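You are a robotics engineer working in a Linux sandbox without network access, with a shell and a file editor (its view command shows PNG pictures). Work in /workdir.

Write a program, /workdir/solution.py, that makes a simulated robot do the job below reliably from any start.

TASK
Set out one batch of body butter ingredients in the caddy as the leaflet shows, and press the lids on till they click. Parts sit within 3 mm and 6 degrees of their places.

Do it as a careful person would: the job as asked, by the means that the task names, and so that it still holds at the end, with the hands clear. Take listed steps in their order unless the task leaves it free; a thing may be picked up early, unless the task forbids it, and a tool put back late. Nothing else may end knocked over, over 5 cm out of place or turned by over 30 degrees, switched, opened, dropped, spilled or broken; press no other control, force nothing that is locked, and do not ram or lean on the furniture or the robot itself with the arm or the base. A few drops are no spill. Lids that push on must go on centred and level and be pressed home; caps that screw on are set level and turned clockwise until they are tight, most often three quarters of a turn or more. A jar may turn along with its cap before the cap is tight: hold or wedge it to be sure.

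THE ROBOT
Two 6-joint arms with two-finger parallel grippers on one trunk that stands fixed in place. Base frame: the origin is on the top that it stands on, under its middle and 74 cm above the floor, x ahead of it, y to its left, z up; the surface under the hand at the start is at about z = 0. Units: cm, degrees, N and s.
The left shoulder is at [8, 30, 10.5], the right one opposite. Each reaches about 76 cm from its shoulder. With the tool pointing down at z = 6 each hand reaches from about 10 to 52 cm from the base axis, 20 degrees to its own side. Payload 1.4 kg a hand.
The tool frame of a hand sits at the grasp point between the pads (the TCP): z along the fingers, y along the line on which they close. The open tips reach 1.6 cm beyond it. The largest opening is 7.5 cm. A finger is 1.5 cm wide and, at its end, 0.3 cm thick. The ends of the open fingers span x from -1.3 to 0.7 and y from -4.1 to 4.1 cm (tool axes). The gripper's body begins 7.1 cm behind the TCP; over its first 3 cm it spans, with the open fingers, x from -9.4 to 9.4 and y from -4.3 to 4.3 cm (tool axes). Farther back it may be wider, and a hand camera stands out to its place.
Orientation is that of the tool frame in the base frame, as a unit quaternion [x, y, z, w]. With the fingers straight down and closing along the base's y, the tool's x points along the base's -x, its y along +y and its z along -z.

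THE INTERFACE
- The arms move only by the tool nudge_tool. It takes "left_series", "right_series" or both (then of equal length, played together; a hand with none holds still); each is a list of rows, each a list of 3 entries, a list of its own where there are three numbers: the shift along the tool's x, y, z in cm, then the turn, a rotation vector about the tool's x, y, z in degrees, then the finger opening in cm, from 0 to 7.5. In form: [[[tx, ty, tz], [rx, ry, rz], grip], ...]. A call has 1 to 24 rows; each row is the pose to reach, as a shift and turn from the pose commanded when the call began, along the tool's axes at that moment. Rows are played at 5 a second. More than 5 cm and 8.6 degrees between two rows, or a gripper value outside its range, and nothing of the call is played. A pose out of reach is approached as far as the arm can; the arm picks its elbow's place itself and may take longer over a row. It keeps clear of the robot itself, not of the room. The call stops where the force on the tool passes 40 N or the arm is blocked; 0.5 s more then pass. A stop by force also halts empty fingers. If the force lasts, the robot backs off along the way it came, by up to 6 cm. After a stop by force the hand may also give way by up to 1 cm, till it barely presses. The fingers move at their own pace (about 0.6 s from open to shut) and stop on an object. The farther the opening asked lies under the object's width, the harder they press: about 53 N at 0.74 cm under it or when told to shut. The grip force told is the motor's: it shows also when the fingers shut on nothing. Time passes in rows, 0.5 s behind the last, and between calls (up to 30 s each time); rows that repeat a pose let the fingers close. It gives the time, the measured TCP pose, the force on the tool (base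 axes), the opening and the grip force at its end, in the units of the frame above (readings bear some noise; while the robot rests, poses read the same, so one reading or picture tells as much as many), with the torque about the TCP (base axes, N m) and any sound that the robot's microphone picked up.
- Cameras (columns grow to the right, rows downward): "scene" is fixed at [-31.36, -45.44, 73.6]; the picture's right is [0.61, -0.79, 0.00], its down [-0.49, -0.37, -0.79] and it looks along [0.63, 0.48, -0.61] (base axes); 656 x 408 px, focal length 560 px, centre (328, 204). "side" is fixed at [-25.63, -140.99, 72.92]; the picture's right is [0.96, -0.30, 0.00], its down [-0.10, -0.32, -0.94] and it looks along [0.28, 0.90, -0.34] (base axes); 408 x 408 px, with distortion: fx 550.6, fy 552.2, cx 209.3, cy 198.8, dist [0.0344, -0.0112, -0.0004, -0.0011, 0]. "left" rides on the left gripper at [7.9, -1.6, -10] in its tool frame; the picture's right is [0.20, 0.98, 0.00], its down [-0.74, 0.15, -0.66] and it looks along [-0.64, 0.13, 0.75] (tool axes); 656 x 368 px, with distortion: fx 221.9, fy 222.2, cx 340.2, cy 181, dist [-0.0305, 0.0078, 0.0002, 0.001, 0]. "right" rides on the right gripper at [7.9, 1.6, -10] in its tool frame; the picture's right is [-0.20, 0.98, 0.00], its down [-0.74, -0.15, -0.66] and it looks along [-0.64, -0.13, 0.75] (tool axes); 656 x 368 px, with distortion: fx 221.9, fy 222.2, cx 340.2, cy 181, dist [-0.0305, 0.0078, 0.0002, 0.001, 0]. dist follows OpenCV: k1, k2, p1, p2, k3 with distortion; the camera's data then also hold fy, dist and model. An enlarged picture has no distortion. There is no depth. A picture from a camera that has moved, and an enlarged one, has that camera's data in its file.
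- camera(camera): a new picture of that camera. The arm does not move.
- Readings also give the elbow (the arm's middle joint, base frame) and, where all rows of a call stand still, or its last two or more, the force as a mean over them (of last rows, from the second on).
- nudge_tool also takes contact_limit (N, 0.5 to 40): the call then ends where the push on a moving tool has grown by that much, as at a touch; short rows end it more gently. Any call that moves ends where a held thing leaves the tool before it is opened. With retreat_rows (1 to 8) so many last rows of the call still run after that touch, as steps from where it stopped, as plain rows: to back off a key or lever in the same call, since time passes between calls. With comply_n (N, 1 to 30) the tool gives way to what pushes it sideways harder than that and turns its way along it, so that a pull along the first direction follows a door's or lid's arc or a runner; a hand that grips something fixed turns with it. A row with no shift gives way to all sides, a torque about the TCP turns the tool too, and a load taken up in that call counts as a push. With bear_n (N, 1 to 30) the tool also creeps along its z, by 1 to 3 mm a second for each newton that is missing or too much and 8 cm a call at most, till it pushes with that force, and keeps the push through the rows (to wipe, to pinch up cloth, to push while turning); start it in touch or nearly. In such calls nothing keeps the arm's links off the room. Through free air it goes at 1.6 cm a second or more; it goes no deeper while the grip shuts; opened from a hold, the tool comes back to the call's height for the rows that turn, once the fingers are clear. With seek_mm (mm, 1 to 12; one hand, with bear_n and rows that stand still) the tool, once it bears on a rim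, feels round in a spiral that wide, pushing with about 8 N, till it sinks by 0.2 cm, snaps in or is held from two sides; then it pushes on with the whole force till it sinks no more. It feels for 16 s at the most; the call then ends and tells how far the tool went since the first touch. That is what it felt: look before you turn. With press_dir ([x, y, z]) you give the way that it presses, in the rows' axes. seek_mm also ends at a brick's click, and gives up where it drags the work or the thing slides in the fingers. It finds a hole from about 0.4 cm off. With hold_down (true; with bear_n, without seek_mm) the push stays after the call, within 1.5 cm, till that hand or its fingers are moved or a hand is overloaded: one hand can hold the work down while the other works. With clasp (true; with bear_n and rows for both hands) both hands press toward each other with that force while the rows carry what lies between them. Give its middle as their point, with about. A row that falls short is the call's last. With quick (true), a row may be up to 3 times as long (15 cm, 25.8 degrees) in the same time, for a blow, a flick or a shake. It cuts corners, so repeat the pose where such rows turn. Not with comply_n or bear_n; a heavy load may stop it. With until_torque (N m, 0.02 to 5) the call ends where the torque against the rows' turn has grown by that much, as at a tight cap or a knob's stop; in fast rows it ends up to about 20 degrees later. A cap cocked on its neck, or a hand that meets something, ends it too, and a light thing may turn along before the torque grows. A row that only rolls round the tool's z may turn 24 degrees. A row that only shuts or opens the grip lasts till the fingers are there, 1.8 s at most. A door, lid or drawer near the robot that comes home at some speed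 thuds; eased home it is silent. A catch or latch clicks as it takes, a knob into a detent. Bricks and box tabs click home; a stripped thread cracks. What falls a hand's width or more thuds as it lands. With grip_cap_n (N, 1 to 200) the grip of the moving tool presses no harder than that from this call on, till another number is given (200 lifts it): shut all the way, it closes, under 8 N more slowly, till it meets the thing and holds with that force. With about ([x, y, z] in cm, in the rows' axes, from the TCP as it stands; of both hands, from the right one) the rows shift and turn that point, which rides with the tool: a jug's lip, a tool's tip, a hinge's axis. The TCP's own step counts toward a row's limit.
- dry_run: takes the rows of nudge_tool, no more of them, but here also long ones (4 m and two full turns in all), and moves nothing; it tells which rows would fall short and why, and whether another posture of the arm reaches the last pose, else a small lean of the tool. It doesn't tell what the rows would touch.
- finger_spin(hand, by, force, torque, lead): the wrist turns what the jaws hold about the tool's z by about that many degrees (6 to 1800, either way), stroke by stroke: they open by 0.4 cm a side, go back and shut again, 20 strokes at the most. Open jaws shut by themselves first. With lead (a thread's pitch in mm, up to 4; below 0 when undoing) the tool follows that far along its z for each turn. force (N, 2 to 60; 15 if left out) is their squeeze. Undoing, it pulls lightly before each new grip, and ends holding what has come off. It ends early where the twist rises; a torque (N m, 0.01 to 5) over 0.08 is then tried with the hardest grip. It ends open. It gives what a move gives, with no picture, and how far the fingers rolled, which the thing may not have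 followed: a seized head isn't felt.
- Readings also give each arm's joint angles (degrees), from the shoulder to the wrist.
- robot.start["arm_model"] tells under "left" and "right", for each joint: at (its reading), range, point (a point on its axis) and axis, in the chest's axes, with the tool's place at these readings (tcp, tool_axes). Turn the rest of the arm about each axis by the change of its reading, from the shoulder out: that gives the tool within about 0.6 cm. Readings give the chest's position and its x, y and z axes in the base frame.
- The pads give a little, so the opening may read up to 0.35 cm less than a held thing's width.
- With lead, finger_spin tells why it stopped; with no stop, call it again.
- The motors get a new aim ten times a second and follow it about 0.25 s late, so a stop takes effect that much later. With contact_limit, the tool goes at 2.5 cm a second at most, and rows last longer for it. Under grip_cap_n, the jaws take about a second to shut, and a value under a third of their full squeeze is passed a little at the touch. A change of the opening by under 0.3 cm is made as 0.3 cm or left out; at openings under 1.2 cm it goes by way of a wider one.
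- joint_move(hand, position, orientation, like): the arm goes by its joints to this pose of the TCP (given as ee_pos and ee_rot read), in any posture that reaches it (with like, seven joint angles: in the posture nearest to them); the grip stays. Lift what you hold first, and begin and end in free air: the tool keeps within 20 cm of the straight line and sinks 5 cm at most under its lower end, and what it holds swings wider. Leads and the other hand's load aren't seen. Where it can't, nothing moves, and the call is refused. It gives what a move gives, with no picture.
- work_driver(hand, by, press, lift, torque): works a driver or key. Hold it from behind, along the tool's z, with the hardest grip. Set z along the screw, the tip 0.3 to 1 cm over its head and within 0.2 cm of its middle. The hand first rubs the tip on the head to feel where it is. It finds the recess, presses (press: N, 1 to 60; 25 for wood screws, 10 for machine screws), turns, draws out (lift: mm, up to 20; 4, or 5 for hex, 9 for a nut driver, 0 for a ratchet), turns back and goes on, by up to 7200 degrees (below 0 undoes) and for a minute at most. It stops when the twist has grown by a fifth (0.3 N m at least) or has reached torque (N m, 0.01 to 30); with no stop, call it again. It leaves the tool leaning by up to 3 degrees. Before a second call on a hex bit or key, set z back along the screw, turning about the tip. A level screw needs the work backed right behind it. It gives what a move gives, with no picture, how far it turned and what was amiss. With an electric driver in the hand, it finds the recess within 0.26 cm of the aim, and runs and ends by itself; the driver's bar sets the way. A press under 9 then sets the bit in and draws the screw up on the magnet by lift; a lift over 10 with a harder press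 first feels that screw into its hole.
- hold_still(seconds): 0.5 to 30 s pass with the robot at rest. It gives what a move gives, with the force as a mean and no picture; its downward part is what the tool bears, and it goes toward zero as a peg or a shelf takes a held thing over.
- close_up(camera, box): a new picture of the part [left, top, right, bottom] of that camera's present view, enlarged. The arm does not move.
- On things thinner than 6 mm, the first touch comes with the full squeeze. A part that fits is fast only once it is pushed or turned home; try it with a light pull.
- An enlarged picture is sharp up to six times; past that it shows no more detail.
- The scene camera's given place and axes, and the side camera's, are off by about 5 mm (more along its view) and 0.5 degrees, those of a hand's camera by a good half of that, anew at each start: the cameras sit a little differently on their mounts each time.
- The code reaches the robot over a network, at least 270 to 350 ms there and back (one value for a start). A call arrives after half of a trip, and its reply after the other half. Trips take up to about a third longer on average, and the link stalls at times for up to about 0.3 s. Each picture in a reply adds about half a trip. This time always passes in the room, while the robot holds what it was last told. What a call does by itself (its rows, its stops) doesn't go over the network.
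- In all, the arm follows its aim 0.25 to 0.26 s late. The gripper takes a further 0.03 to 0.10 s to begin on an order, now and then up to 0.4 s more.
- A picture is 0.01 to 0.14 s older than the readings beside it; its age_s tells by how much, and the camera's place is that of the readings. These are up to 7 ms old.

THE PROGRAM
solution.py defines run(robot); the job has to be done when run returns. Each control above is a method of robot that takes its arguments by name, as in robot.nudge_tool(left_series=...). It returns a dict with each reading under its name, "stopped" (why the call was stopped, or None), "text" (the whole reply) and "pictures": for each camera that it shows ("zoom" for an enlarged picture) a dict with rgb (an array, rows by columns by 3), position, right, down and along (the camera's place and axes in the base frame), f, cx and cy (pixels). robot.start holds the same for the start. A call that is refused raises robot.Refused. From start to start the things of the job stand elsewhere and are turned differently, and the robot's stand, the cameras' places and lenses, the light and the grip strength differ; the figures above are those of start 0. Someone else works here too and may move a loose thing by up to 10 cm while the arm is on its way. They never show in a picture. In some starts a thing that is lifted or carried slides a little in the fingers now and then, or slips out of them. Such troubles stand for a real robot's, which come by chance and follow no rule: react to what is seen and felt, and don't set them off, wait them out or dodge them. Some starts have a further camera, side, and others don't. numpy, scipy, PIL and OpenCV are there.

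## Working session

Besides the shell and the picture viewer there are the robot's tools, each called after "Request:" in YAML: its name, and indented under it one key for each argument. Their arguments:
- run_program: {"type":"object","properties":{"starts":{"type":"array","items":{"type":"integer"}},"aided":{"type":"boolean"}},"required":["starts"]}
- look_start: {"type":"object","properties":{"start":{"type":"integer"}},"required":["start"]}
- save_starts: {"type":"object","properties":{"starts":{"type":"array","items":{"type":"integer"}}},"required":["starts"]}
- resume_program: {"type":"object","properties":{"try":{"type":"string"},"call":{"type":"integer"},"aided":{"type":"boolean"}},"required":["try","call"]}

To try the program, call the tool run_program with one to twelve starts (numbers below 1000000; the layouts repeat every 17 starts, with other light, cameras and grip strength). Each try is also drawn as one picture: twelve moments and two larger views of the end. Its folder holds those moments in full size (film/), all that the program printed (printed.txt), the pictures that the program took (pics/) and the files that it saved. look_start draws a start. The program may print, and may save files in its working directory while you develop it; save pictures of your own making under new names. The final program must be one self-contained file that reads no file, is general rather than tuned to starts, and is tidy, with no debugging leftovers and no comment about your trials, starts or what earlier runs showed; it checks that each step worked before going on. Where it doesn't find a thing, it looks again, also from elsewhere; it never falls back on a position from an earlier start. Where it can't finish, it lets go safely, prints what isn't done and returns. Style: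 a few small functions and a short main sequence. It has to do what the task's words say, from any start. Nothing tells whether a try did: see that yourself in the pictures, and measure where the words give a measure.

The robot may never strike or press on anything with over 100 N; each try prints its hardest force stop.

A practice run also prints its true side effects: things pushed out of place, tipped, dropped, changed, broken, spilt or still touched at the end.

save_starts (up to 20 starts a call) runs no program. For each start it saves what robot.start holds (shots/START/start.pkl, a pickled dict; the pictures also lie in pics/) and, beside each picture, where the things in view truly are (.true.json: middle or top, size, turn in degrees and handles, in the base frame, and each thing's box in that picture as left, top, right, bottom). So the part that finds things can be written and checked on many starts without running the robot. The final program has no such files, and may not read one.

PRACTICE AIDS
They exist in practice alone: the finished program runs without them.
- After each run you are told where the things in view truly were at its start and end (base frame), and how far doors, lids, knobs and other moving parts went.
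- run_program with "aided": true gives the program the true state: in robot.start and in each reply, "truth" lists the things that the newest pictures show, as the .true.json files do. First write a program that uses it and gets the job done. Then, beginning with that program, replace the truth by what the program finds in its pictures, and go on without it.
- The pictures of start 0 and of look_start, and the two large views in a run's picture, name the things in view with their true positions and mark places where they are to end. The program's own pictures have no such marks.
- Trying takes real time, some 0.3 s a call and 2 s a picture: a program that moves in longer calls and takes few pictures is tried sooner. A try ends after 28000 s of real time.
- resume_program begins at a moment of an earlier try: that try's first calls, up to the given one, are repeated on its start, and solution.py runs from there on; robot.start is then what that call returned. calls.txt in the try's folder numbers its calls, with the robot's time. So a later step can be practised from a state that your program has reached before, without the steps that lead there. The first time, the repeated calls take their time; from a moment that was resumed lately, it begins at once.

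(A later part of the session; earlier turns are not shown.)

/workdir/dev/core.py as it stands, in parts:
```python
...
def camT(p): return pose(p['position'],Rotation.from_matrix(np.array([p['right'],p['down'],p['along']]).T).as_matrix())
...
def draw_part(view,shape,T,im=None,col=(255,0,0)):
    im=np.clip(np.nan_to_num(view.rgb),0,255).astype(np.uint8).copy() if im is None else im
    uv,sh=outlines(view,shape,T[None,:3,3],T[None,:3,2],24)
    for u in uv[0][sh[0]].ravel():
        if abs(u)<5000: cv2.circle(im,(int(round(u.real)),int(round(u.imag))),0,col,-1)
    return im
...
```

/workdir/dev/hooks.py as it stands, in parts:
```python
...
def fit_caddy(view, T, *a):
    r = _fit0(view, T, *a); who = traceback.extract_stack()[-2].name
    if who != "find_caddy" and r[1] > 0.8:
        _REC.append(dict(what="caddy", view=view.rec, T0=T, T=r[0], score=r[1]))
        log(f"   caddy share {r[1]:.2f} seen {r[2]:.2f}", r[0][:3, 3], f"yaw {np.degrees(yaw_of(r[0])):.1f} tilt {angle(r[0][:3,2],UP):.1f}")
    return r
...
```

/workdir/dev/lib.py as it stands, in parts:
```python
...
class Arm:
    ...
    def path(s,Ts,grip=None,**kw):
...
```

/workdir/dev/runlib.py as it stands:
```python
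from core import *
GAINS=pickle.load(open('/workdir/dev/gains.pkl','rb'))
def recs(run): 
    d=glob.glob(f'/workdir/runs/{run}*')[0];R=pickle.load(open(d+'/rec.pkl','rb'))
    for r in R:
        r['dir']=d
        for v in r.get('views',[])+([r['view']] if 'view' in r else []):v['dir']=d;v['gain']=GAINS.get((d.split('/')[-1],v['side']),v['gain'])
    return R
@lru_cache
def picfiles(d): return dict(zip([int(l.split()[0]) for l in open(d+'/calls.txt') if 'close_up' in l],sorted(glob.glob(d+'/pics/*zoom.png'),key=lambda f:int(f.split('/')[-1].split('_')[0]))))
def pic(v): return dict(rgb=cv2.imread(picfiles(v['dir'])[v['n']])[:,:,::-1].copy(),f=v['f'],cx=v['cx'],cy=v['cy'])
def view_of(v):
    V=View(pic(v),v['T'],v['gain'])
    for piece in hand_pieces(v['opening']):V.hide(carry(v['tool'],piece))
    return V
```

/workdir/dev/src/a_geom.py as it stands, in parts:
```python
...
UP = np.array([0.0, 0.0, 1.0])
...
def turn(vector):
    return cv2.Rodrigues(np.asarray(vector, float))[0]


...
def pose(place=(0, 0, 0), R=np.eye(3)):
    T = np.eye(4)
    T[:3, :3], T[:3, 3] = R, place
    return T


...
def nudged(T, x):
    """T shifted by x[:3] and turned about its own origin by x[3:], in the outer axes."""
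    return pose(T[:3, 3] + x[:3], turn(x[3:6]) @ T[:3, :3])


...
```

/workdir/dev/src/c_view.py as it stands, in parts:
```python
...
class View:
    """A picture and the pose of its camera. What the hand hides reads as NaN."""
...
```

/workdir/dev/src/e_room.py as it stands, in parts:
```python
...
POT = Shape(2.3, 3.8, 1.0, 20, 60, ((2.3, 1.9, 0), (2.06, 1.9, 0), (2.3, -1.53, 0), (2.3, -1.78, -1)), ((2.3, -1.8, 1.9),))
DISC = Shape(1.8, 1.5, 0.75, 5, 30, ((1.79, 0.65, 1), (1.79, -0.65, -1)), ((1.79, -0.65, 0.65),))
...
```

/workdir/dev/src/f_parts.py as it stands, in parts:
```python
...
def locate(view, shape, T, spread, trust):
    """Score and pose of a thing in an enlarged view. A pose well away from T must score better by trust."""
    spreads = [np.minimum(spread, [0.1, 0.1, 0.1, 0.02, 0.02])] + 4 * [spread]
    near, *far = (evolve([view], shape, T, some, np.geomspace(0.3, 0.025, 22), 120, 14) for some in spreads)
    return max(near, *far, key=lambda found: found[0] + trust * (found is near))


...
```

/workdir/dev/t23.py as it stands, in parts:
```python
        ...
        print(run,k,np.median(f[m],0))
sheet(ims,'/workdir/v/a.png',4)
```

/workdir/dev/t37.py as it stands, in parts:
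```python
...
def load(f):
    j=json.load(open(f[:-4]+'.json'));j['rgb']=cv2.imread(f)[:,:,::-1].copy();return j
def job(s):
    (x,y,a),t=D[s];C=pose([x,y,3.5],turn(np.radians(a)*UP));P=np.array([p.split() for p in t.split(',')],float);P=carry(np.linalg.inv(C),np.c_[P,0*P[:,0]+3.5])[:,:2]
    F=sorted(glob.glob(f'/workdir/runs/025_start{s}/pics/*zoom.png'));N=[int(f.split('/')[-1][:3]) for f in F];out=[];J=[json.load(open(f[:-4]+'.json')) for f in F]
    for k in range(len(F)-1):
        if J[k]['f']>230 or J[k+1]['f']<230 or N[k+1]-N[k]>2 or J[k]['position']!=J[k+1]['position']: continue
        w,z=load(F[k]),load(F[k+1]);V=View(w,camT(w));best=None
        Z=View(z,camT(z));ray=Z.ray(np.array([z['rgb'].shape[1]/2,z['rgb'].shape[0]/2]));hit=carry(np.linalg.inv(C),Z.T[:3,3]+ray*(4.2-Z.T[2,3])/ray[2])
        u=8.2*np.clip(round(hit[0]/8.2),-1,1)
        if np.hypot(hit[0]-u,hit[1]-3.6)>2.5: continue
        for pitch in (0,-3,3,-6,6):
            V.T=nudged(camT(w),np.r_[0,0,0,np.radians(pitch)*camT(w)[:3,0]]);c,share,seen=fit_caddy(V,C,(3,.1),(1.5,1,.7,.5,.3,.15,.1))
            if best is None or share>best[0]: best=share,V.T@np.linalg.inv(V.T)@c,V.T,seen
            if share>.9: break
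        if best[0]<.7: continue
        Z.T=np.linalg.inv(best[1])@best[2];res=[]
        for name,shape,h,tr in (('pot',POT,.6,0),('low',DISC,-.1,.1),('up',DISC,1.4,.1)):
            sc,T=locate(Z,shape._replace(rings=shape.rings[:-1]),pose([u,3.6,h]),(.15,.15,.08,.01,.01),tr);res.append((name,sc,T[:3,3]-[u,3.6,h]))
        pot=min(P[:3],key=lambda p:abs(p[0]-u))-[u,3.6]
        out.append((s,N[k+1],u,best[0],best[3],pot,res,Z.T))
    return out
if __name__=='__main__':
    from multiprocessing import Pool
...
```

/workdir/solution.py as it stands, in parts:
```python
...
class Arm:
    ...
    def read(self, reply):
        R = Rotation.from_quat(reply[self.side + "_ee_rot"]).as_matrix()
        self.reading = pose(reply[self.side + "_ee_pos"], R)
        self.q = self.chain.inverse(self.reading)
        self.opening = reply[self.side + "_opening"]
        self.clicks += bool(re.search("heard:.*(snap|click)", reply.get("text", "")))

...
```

```bash
cd /workdir/dev; md5sum ../solution.py old/solution_026.py ../runs/026_start335/solution.py; cat > t38.py <<'E'
import numpy as np
D={
324:((35.6,-1,-90),"39.3 -9.1,39.3 -.9,39.3 7.2,39.1 7.2,39.2 -.9,39.2 -1,39.3 -9.1,39.2 -9.1,31.4 8.6,31.4 -10.5,39.3 7.2,39.3 -9.1,39.3 -.9"),
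325:((35.6,-1,-90),"39.2 -9.1,39.3 -1.1,39.3 7.2,39.2 7.2,39.4 -1.2,39.4 -1.1,39.3 -9.1,39.1 -9,31.4 8.4,31.4 -10.6,39.3 7.2,39.3 -1.1,39.2 -9.1"),
326:((36.8,1.4,92.6),"33.2 1.1,32.8 9.4,33.7 -6.9,33.6 -7,33.1 1.3,33.1 1.1,32.8 9.5,nan nan,41.3 -7.9,40.5 11,33.2 1.1,32.8 9.4,33.7 -6.9"),
327:((35.6,29,-90),"39.3 20.7,39.3 37.3,39.3 29.1,39.1 37.2,39.2 29.1,39.2 29.1,39.2 20.7,39.2 20.8,31.4 38.6,31.4 19.4,39.3 29.1,39.3 20.7,39.3 37.3"),
328:((35.6,1.1,68),"29.2 -5.2,32.3 2.3,nan nan,29.2 -5.3,32.3 2.3,32.3 2.2,35.3 10,35.2 9.9,36 -9.4,43 8.4,35.3 9.9,29.2 -5.2,32.3 2.3"),
329:((35.6,-1,-90),"39.3 -.9,39.3 7.3,39.2 -9.1,39.2 7.2,39.2 -.9,39.1 -.9,39.1 -9.2,39 -9,31.3 8.5,31.3 -10.5,39.3 7.3,39.3 -.9,39.2 -9.1"),
330:((35.6,9,-90),"39.3 9,39.3 17.2,39.3 .7,39.4 17.3,39.4 9.2,39.3 9,39.3 .6,39.3 .8,31.3 18.5,31.4 -.5,39.3 9,39.3 .7,39.3 17.2"),
331:((35.6,-1,-90),"39.3 -9.1,39.2 7.2,39.3 -1.1,39.1 7,39.4 -1.2,39.3 -1,39.4 -9.1,39.2 -9,31.3 8.5,31.4 -10.5,39.2 7.2,39.3 -1.1,39.3 -9.1"),
332:((35.6,-1,-90),"39.3 7.1,39.3 -1.1,39.4 -9.2,39.2 7.1,39.4 -1.1,39.2 -1,39.5 -9.2,39.4 -9.3,31.5 8.4,31.3 -10.5,39.3 7.1,39.3 -1.1,39.4 -9.2"),
333:((35.6,4,-90),"39.3 3.9,39.2 12.1,39.3 -4.2,nan nan,39.2 3.8,39.2 3.9,39.2 -4.2,39.4 -4.2,31.5 13.4,31.5 -5.6,39.3 12.1,39.3 3.9,39.3 -4.2"),
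334:((35.6,-1,-90),"39.2 -.9,39.3 7.1,39.2 -9.1,39.1 7,39.2 -.8,39.1 -.8,39.3 -9.1,39.2 -9,31.5 8.5,31.5 -10.6,39.3 7.1,39.2 -9.1,39.3 -.9"),
335:((33.5,7.4,92),"30.1 -.8,29.9 7.2,nan nan,30.1 -1,29.8 7.3,29.9 7.3,29.7 15.6,29.6 15.7,37.9 -1.9,37.3 17,29.6 15.5,30.1 -.8,29.9 7.2"),
}
E
sed -n '/^K=/,$p' t35.py >> t38.py; python t38.py
cat > t39.py <<'E'
import t37,pickle,glob,numpy as np
from multiprocessing import Pool
src=open('t38.py').read();exec(src[:src.index('A=[]')]);t37.D=D
code=open('t37.py').read().replace('025_start','026_start');exec(code[code.index('def job'):code.index("if __name__")],t37.__dict__)
for s,u in ((326,8.2),(333,-8.2),(328,8.2),(335,8.2)):
    for r in t37.job(s):
        if r[2]==u and max(sc for n,sc,e in r[6])>.5: print(s,r[1],[(n,round(float(sc),2),e.round(2).tolist()) for n,sc,e in r[6] if sc>.45])
E
python t39.py
```

```text
d764ed41eec5a0dd37c31a5a1f142658  ../solution.py
d764ed41eec5a0dd37c31a5a1f142658  old/solution_026.py
d764ed41eec5a0dd37c31a5a1f142658  ../runs/026_start335/solution.py
324 pot:0.14 pot:0.14 pot:0.10 bees:0.10 shea:0.10 shea:0.00 coco:0.14 coco:0.10 lav:0.10 tea:0.00 lid:0.10 lid:0.14 lid:0.14
325 pot:0.10 pot:0.14 pot:0.10 bees:0.00 shea:0.28 shea:0.22 coco:0.14 coco:0.22 lav:0.10 tea:0.10 lid:0.10 lid:0.14 lid:0.10
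326 pot:0.14 pot:0.04 pot:0.14 bees:0.05 shea:0.12 shea:0.17 coco:0.08 coco:nan lav:0.13 tea:0.10 lid:0.14 lid:0.04 lid:0.14
327 pot:0.14 pot:0.14 pot:0.14 bees:0.10 shea:0.10 shea:0.10 coco:0.10 coco:0.00 lav:0.10 tea:0.10 lid:0.14 lid:0.14 lid:0.14
328 pot:0.05 pot:0.15 pot:nan bees:0.15 shea:0.15 shea:0.25 coco:0.06 coco:0.20 lav:0.13 tea:0.08 lid:0.16 lid:0.05 lid:0.15
329 pot:0.14 pot:0.14 pot:0.10 bees:0.00 shea:0.10 shea:0.14 coco:0.10 coco:0.28 lav:0.10 tea:0.10 lid:0.14 lid:0.14 lid:0.10
330 pot:0.10 pot:0.10 pot:0.14 bees:0.22 shea:0.28 shea:0.10 coco:0.22 coco:0.10 lav:0.10 tea:0.00 lid:0.10 lid:0.14 lid:0.10
331 pot:0.14 pot:0.00 pot:0.14 bees:0.22 shea:0.28 shea:0.10 coco:0.22 coco:0.20 lav:0.10 tea:0.00 lid:0.00 lid:0.14 lid:0.14
332 pot:0.14 pot:0.14 pot:0.20 bees:0.10 shea:0.22 shea:0.00 coco:0.30 coco:0.22 lav:0.14 tea:0.10 lid:0.14 lid:0.14 lid:0.20
333 pot:0.14 pot:0.10 pot:0.10 bees:nan shea:0.20 shea:0.10 coco:0.00 coco:0.20 lav:0.14 tea:0.14 lid:0.14 lid:0.14 lid:0.10
334 pot:0.10 pot:0.14 pot:0.10 bees:0.22 shea:0.20 shea:0.22 coco:0.14 coco:0.20 lav:0.10 tea:0.14 lid:0.14 lid:0.10 lid:0.14
335 pot:0.15 pot:0.07 pot:nan bees:0.12 shea:0.11 shea:0.03 coco:0.16 coco:0.23 lav:0.14 tea:0.08 lid:0.03 lid:0.15 lid:0.07
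[[-0.02 -0.01 -0.01  0.01 -0.   -0.04  0.   -0.07  0.01  0.03 -0.01  0.03
  -0.06]
 [ 0.06  0.05  0.07 -0.02  0.08  0.02  0.06  0.03  0.01  0.02  0.07  0.07
   0.05]]
[[0.1  0.09 0.07 0.11 0.15 0.1  0.1  0.14 0.07 0.06 0.09 0.09 0.06]
 [0.05 0.06 0.08 0.09 0.1  0.09 0.11 0.11 0.09 0.07 0.05 0.04 0.09]]
326 115 [('pot', 0.64, [-0.05, -0.08, -0.01])]
333 172 [('pot', 0.77, [-0.07, 0.07, 0.13]), ('low', 0.46, [-0.35, -0.61, 0.07])]
328 161 [('pot', 0.54, [-0.05, -0.09, 0.0])]
328 332 [('pot', 0.65, [-0.04, -0.02, 0.08])]
335 127 [('pot', 0.6, [0.07, 0.07, 0.07])]
335 366 [('pot', 0.56, [0.07, 0.02, 0.04]), ('up', 0.66, [0.22, -0.04, -0.03])]
```

View /workdir/runs/026_start329/film.png

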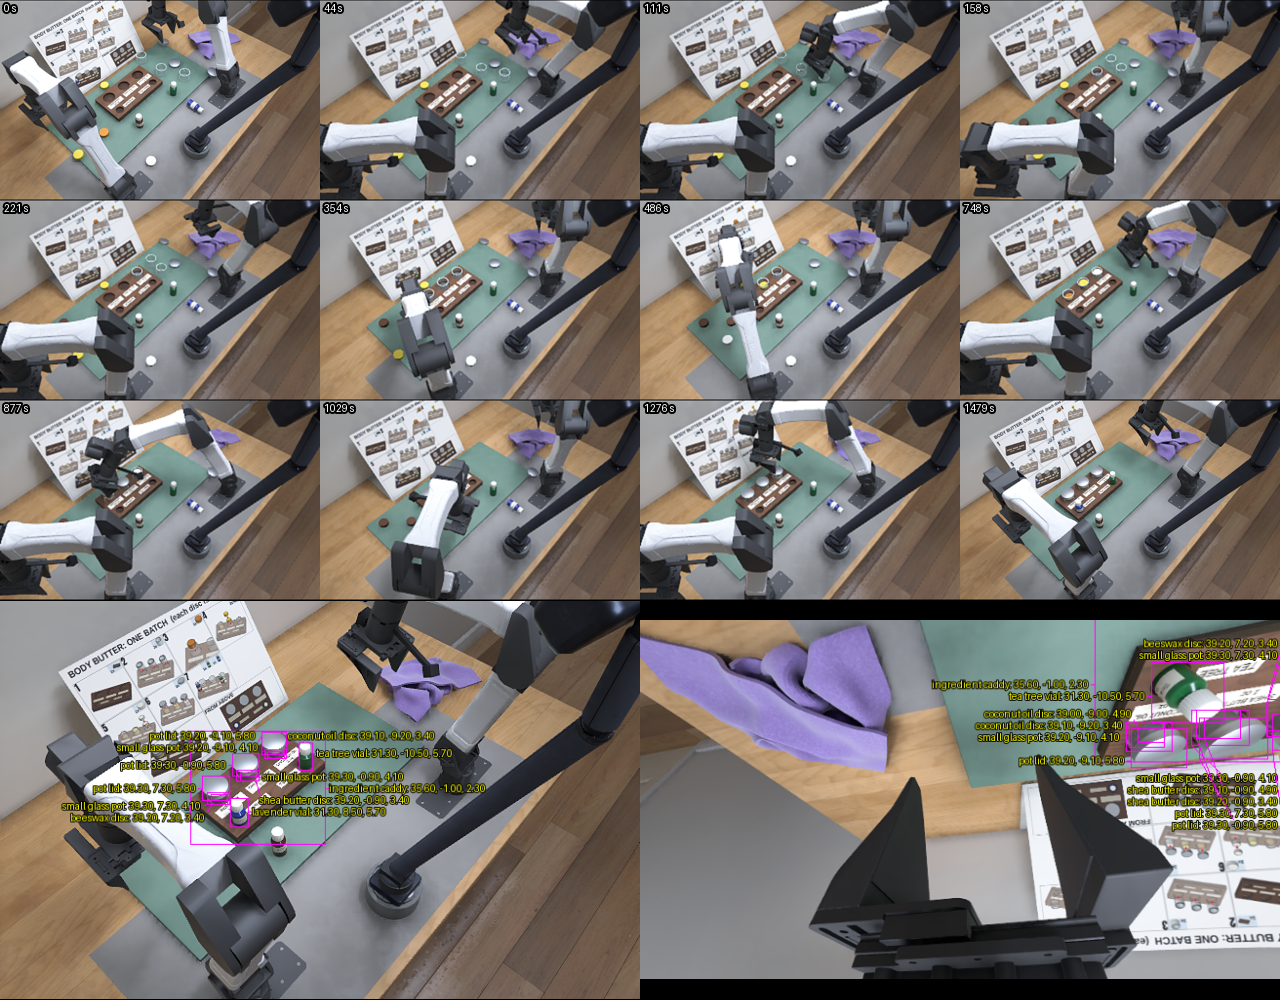

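```bash
cd /workdir/dev; for s in 326 333; do echo == $s; python - <<E
import json,glob
out=[]
for f in sorted(glob.glob('/workdir/runs/026_start$s/pics/*_zoom.json')):
    j=json.load(open(f)); n=int(f.split('/')[-1][:3])
    if n>(230 if $s==326 else 140) and n<(720 if $s==326 else 260): out.append(f"{n}:{'W' if j['f']<230 else 'z'}{j['position'][2]:.0f}")
print(' '.join(out))
E
done
```

```text
== 326
231:z16 237:W15 238:z15 245:W15 246:z15 249:W19 250:z19 252:z19 255:z14 265:z15 267:W25 268:z25 269:z25 273:W18 274:z18 278:W17 279:z17 285:W17 286:z17 289:W21 290:z21 294:z24 297:z17 305:z19 309:W23 310:z23 311:z23 314:W17 315:z17 321:W16 322:z16 329:W16 330:z16 336:W16 337:z16 343:W16 344:z16 347:W20 348:z20 351:z20 354:z14 361:z16 363:W24 364:z24 365:z24 368:W18 369:z18 376:W17 377:z17 383:W17 384:z17 390:W17 391:z17 394:W21 395:z21 398:z20 401:z15 408:z16 410:W24 411:z24 412:z24 415:W18 416:z18 423:W17 424:z17 428:W17 429:z17 432:W21 433:z21 436:z19 439:z12 446:z13 448:W22 449:z22 450:z22 453:W15 454:z15 463:W17 464:z17 469:W20 480:W19 481:z19 484:z19 487:z12 502:W26 504:W24 506:W24 508:W25 510:W24 512:W26 516:W25 518:W26 521:W26 523:W24 525:W24 527:W26 529:W24 531:W25 535:W25 537:W25 540:z21 543:z14 549:z16 551:W23 552:z23 553:z23 557:W17 558:z17 564:W17 565:z17 572:W19 573:z19 576:W20 587:W20 588:z20 591:z17 594:z10 601:z12 603:W19 604:z19 605:z19 608:W14 609:z14 618:W16 619:z16 625:W21 637:W20 638:z20 640:z20 643:z17 650:z16 653:W22 654:z22 657:W15 658:z15 664:W15 665:z15 674:W17 675:z17 678:z20 681:z17 688:z16 690:W22 691:z22 694:W16 695:z16 704:W17 705:z17 707:W26 708:z26 711:W27 712:z27 714:W25 715:z25 718:W25 719:z25
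== 333
143:W15 144:z15 154:W16 155:z16 159:z20 162:z14 169:z16 171:W25 172:z25 173:z25 176:W18 177:z18 184:W16 185:z16 192:W16 193:z16 199:W17 200:z17 203:W21 204:z21 207:z18 210:z13 216:z14 219:W22 220:z22 221:z22 224:W16 225:z16 229:W15 230:z15 233:W19 234:z19 237:z18 240:z12 246:z14 249:W23 250:z23 251:z23 254:W16 255:z16
```

```bash
cd /workdir/dev; cat > t40.py <<'E'
from runlib import *
import json
def load(f):
    j=json.load(open(f+'.json'));j['rgb']=cv2.imread(f+'.png')[:,:,::-1].copy();return j
ims=[]
for s,C,u,h,pairs in ((326,(36.8,1.4,92.6),8.2,1.4,((394,395),(432,433),(448,449),(551,552),(603,604))),(333,(35.6,4,-90),-8.2,-.1,((203,204),))):
    C=pose([*C[:2],3.5],turn(np.radians(C[2])*UP))
    for a,b in pairs:
        w,z=(load(f'/workdir/runs/026_start{s}/pics/{n:03d}_zoom') for n in (a,b));V=View(w,camT(w));Z=View(z,camT(z));found=[]
        for pitch,yaw in product((0,-3,3,-6,6),(0,-3,3)):
            V.T=nudged(camT(w),np.r_[0,0,0,np.radians(pitch)*camT(w)[:3,0]+np.radians(yaw)*camT(w)[:3,1]]);c,share,seen=fit_caddy(V,C,(3,.1),(1.5,1,.7,.5,.3,.15,.1));found.append((share,np.linalg.inv(c)@V.T))
        share,Z.T=max(found,key=lambda f:f[0]);im=None;out=[]
        for name,shape,hh,col in (('pot',POT,.6,(0,255,0)),('disc',DISC,h,(255,0,0))):
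            sc,T=locate(Z,shape._replace(rings=shape.rings[:-1]),pose([u,3.6,hh]),(.15,.15,.08,.02,.02),0);out.append((name,round(float(sc),2),(T[:3,3]-[u,3.6,hh]).round(2).tolist()));im=draw_part(Z,shape,T,im,col)
        print(s,b,round(share,2),out);cv2.putText(im,f'{s}:{b}',(5,20),0,.7,(255,0,0),2);ims.append(cv2.resize(im,(520,292)))
cv2.imwrite('/workdir/v/a.png',np.vstack([np.hstack(ims[:3]),np.hstack(ims[3:])])[:,:,::-1])
E
python t40.py; cd /workdir/runs; python - <<'E'
from PIL import Image, ImageDraw
L=[(326,n) for n in (294,297,305,309,311,484,487,540)]+[(327,n) for n in ()]
W=Image.new('RGB',(1600,460))
for i,(s,n) in enumerate(L):
    im=Image.open(f'026_start{s}/pics/{n:03d}_zoom.png').convert('RGB'); im.thumbnail((400,230)); W.paste(im,(i%4*400,i//4*230)); ImageDraw.Draw(W).text((i%4*400+4,i//4*230+4),f'{s}:{n}',fill=(255,0,0))
W.save('/workdir/v/stops.png')
E
python - <<'E'
import json,glob
for s in (324,325,326,327,329,334,335):
    F=sorted(glob.glob(f'/workdir/runs/026_start{s}/pics/*_zoom.json'));J=[(int(f.split('/')[-1][:3]),json.load(open(f))['f']<230) for f in F]
    out=[]
    for k in range(1,len(J)-8):
        if not J[k-1][1] and all(w for n,w in J[k:k+8]) or (k>2 and not J[k-1][1] and False):
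            e=next(i for i in range(k,len(J)) if not J[i][1]);out.append(([n for n,w in J[k-3:k]],J[k][0],J[e][0]))
    print(s,out)
E
```

```text
326 395 0.78 [('pot', 0.58, [-0.04, -0.05, 0.05]), ('disc', 0.32, [-0.16, 0.11, 0.02])]
326 433 0.78 [('pot', 0.64, [-0.02, -0.01, 0.06]), ('disc', 0.68, [0.02, 0.1, -0.07])]
326 449 0.66 [('pot', 0.17, [0.03, 0.01, 0.01]), ('disc', 0.17, [-0.04, 0.22, -0.04])]
326 552 0.36 [('pot', 0.15, [0.0, 0.0, 0.0]), ('disc', 0.15, [0.0, 0.0, 0.0])]
326 604 0.88 [('pot', 0.57, [-0.06, 0.03, 0.04]), ('disc', 0.55, [-0.04, 0.19, 0.03])]
333 204 1.0 [('pot', 0.6, [-0.02, 0.08, 0.08]), ('disc', 0.72, [-0.04, -0.12, 0.03])]
324 [([359, 361, 364], 368, 407)]
325 [([79, 82, 85], 90, 134)]
326 [([152, 155, 163], 170, 212), ([481, 484, 487], 502, 540)]
327 [([530, 541, 544], 556, 594)]
329 [([89, 90, 92], 97, 141), ([647, 651, 655], 666, 704), ([700, 704, 707], 718, 756)]
334 [([268, 273, 276], 282, 321), ([317, 321, 324], 337, 376)]
335 [([414, 416, 419], 423, 461)]
```

View /workdir/v/a.png

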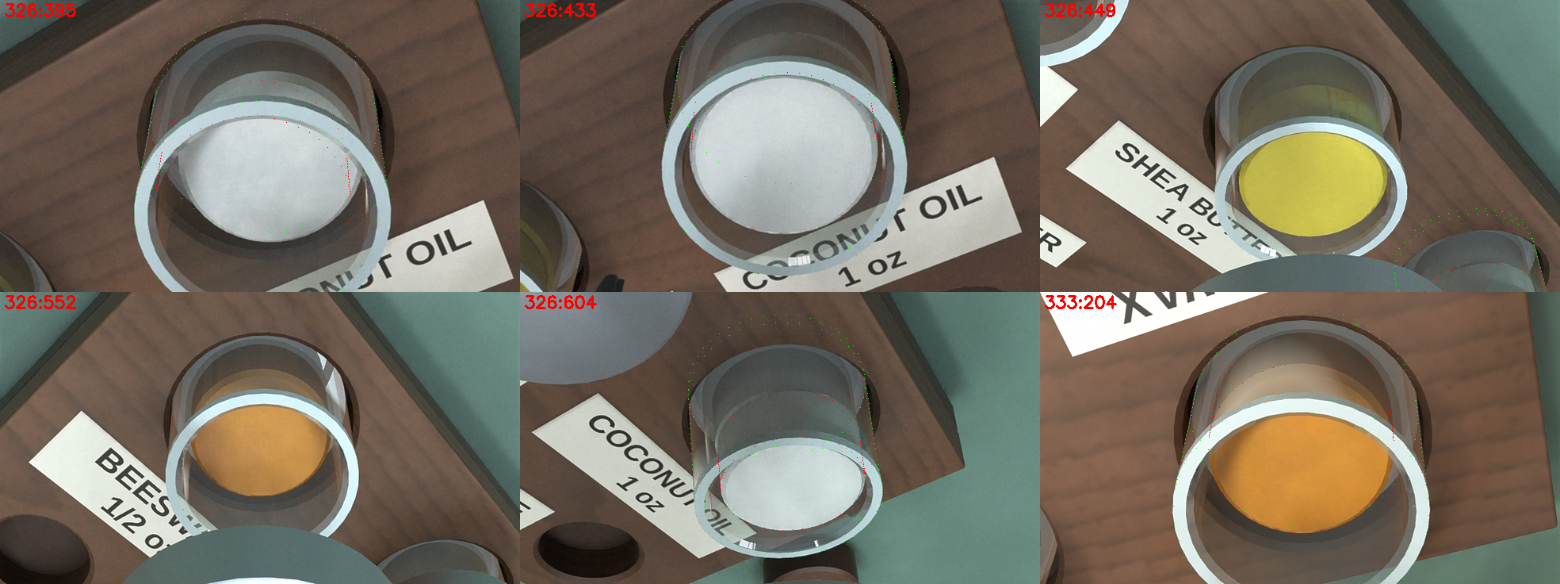

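```bash
cd /workdir/runs; python - <<'E'
from PIL import Image, ImageDraw
import os
L=[(326,n) for n in (152,163,197,212)]+[(326,487),(326,540),(327,544),(327,594)]+[(329,n) for n in (655,704,707,756)]+[(334,n) for n in (276,321,324,376)]
W=Image.new('RGB',(1600,920))
for i,(s,n) in enumerate(L):
    while not os.path.exists(f'026_start{s}/pics/{n:03d}_zoom.png'): n+=1
    im=Image.open(f'026_start{s}/pics/{n:03d}_zoom.png').convert('RGB'); im.thumbnail((400,230)); W.paste(im,(i%4*400,i//4*230)); ImageDraw.Draw(W).text((i%4*400+4,i//4*230+4),f'{s}:{n}',fill=(255,0,0))
W.save('/workdir/v/stops.png')
E
cd /workdir; grep -n "#" solution.py | grep -v "# ----" | cut -c1-200; grep -c "open(" solution.py; md5sum solution.py
```

```text
120:PLAY = np.radians([0.21, 0.45, 0.48, 0.32, 0.3, 0.3])  # how far a joint trails its command
121:STICK = np.array([1.5, 12, 12, 6, 6, 6])  # lead taken up for each unit of motion after a reversal
313:STEP = 0.4  # of the maps in which flat things are sought
538:# Heights count from a part's middle. hold: where the pads take it. Its edges show as rings (radius, height,
539:# and the way that the hiding end face looks: 1 up, -1 down, 0 for glass) and as walls (radius, from, to).
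671:CHANCE = 0.15  # the share of an outline that meets edges where there is no such thing
704:    rareness = 1 - (doubled.conj() * np.average(doubled, (1, 2), length, keepdims=True)).real  # straight lines count less
818:RISE = 4.0  # the straight way down to a grasp or a seat
819:TRAVEL = 10.0  # the height that the hand and its load keep on their way
821:RIM = 2.5  # of a seated pot, over the caddy's top
822:SHY = 1.7  # the gap to the robot itself that is surely allowed
823:DETOUR = 12.0  # the cost from which a part is rather put down and taken anew
988:# Joint angles of the left arm from which it sees the bench; the right arm's are mirrored.
1096:    hidden = part.shape is VIAL and odd > 1.5  # from above, a vial's cap can cover its glass
1209:    off = np.clip(seen.middle - pot.middle, -0.3, 0.3)[:2]  # the well allows no more
1210:    drift = 0.08 * len(discs) * arm.tool[:2, 0] @ room.caddy[:2, :2]  # a disc that lands on another slides toward the camera
0
d764ed41eec5a0dd37c31a5a1f142658  solution.py
```

View /workdir/v/stops.png

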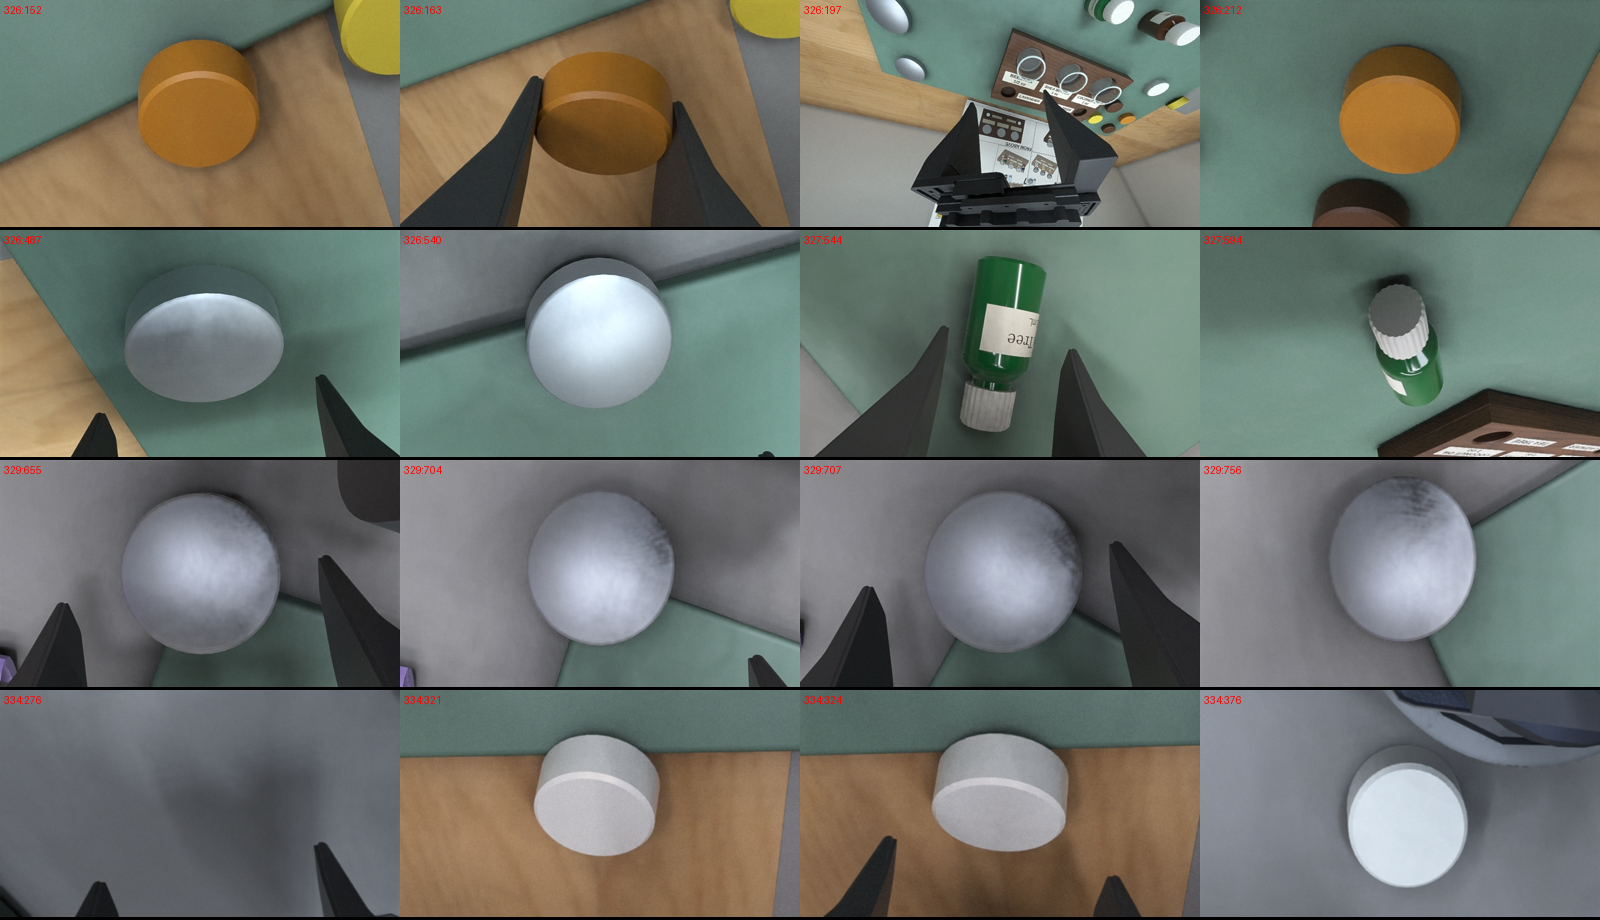

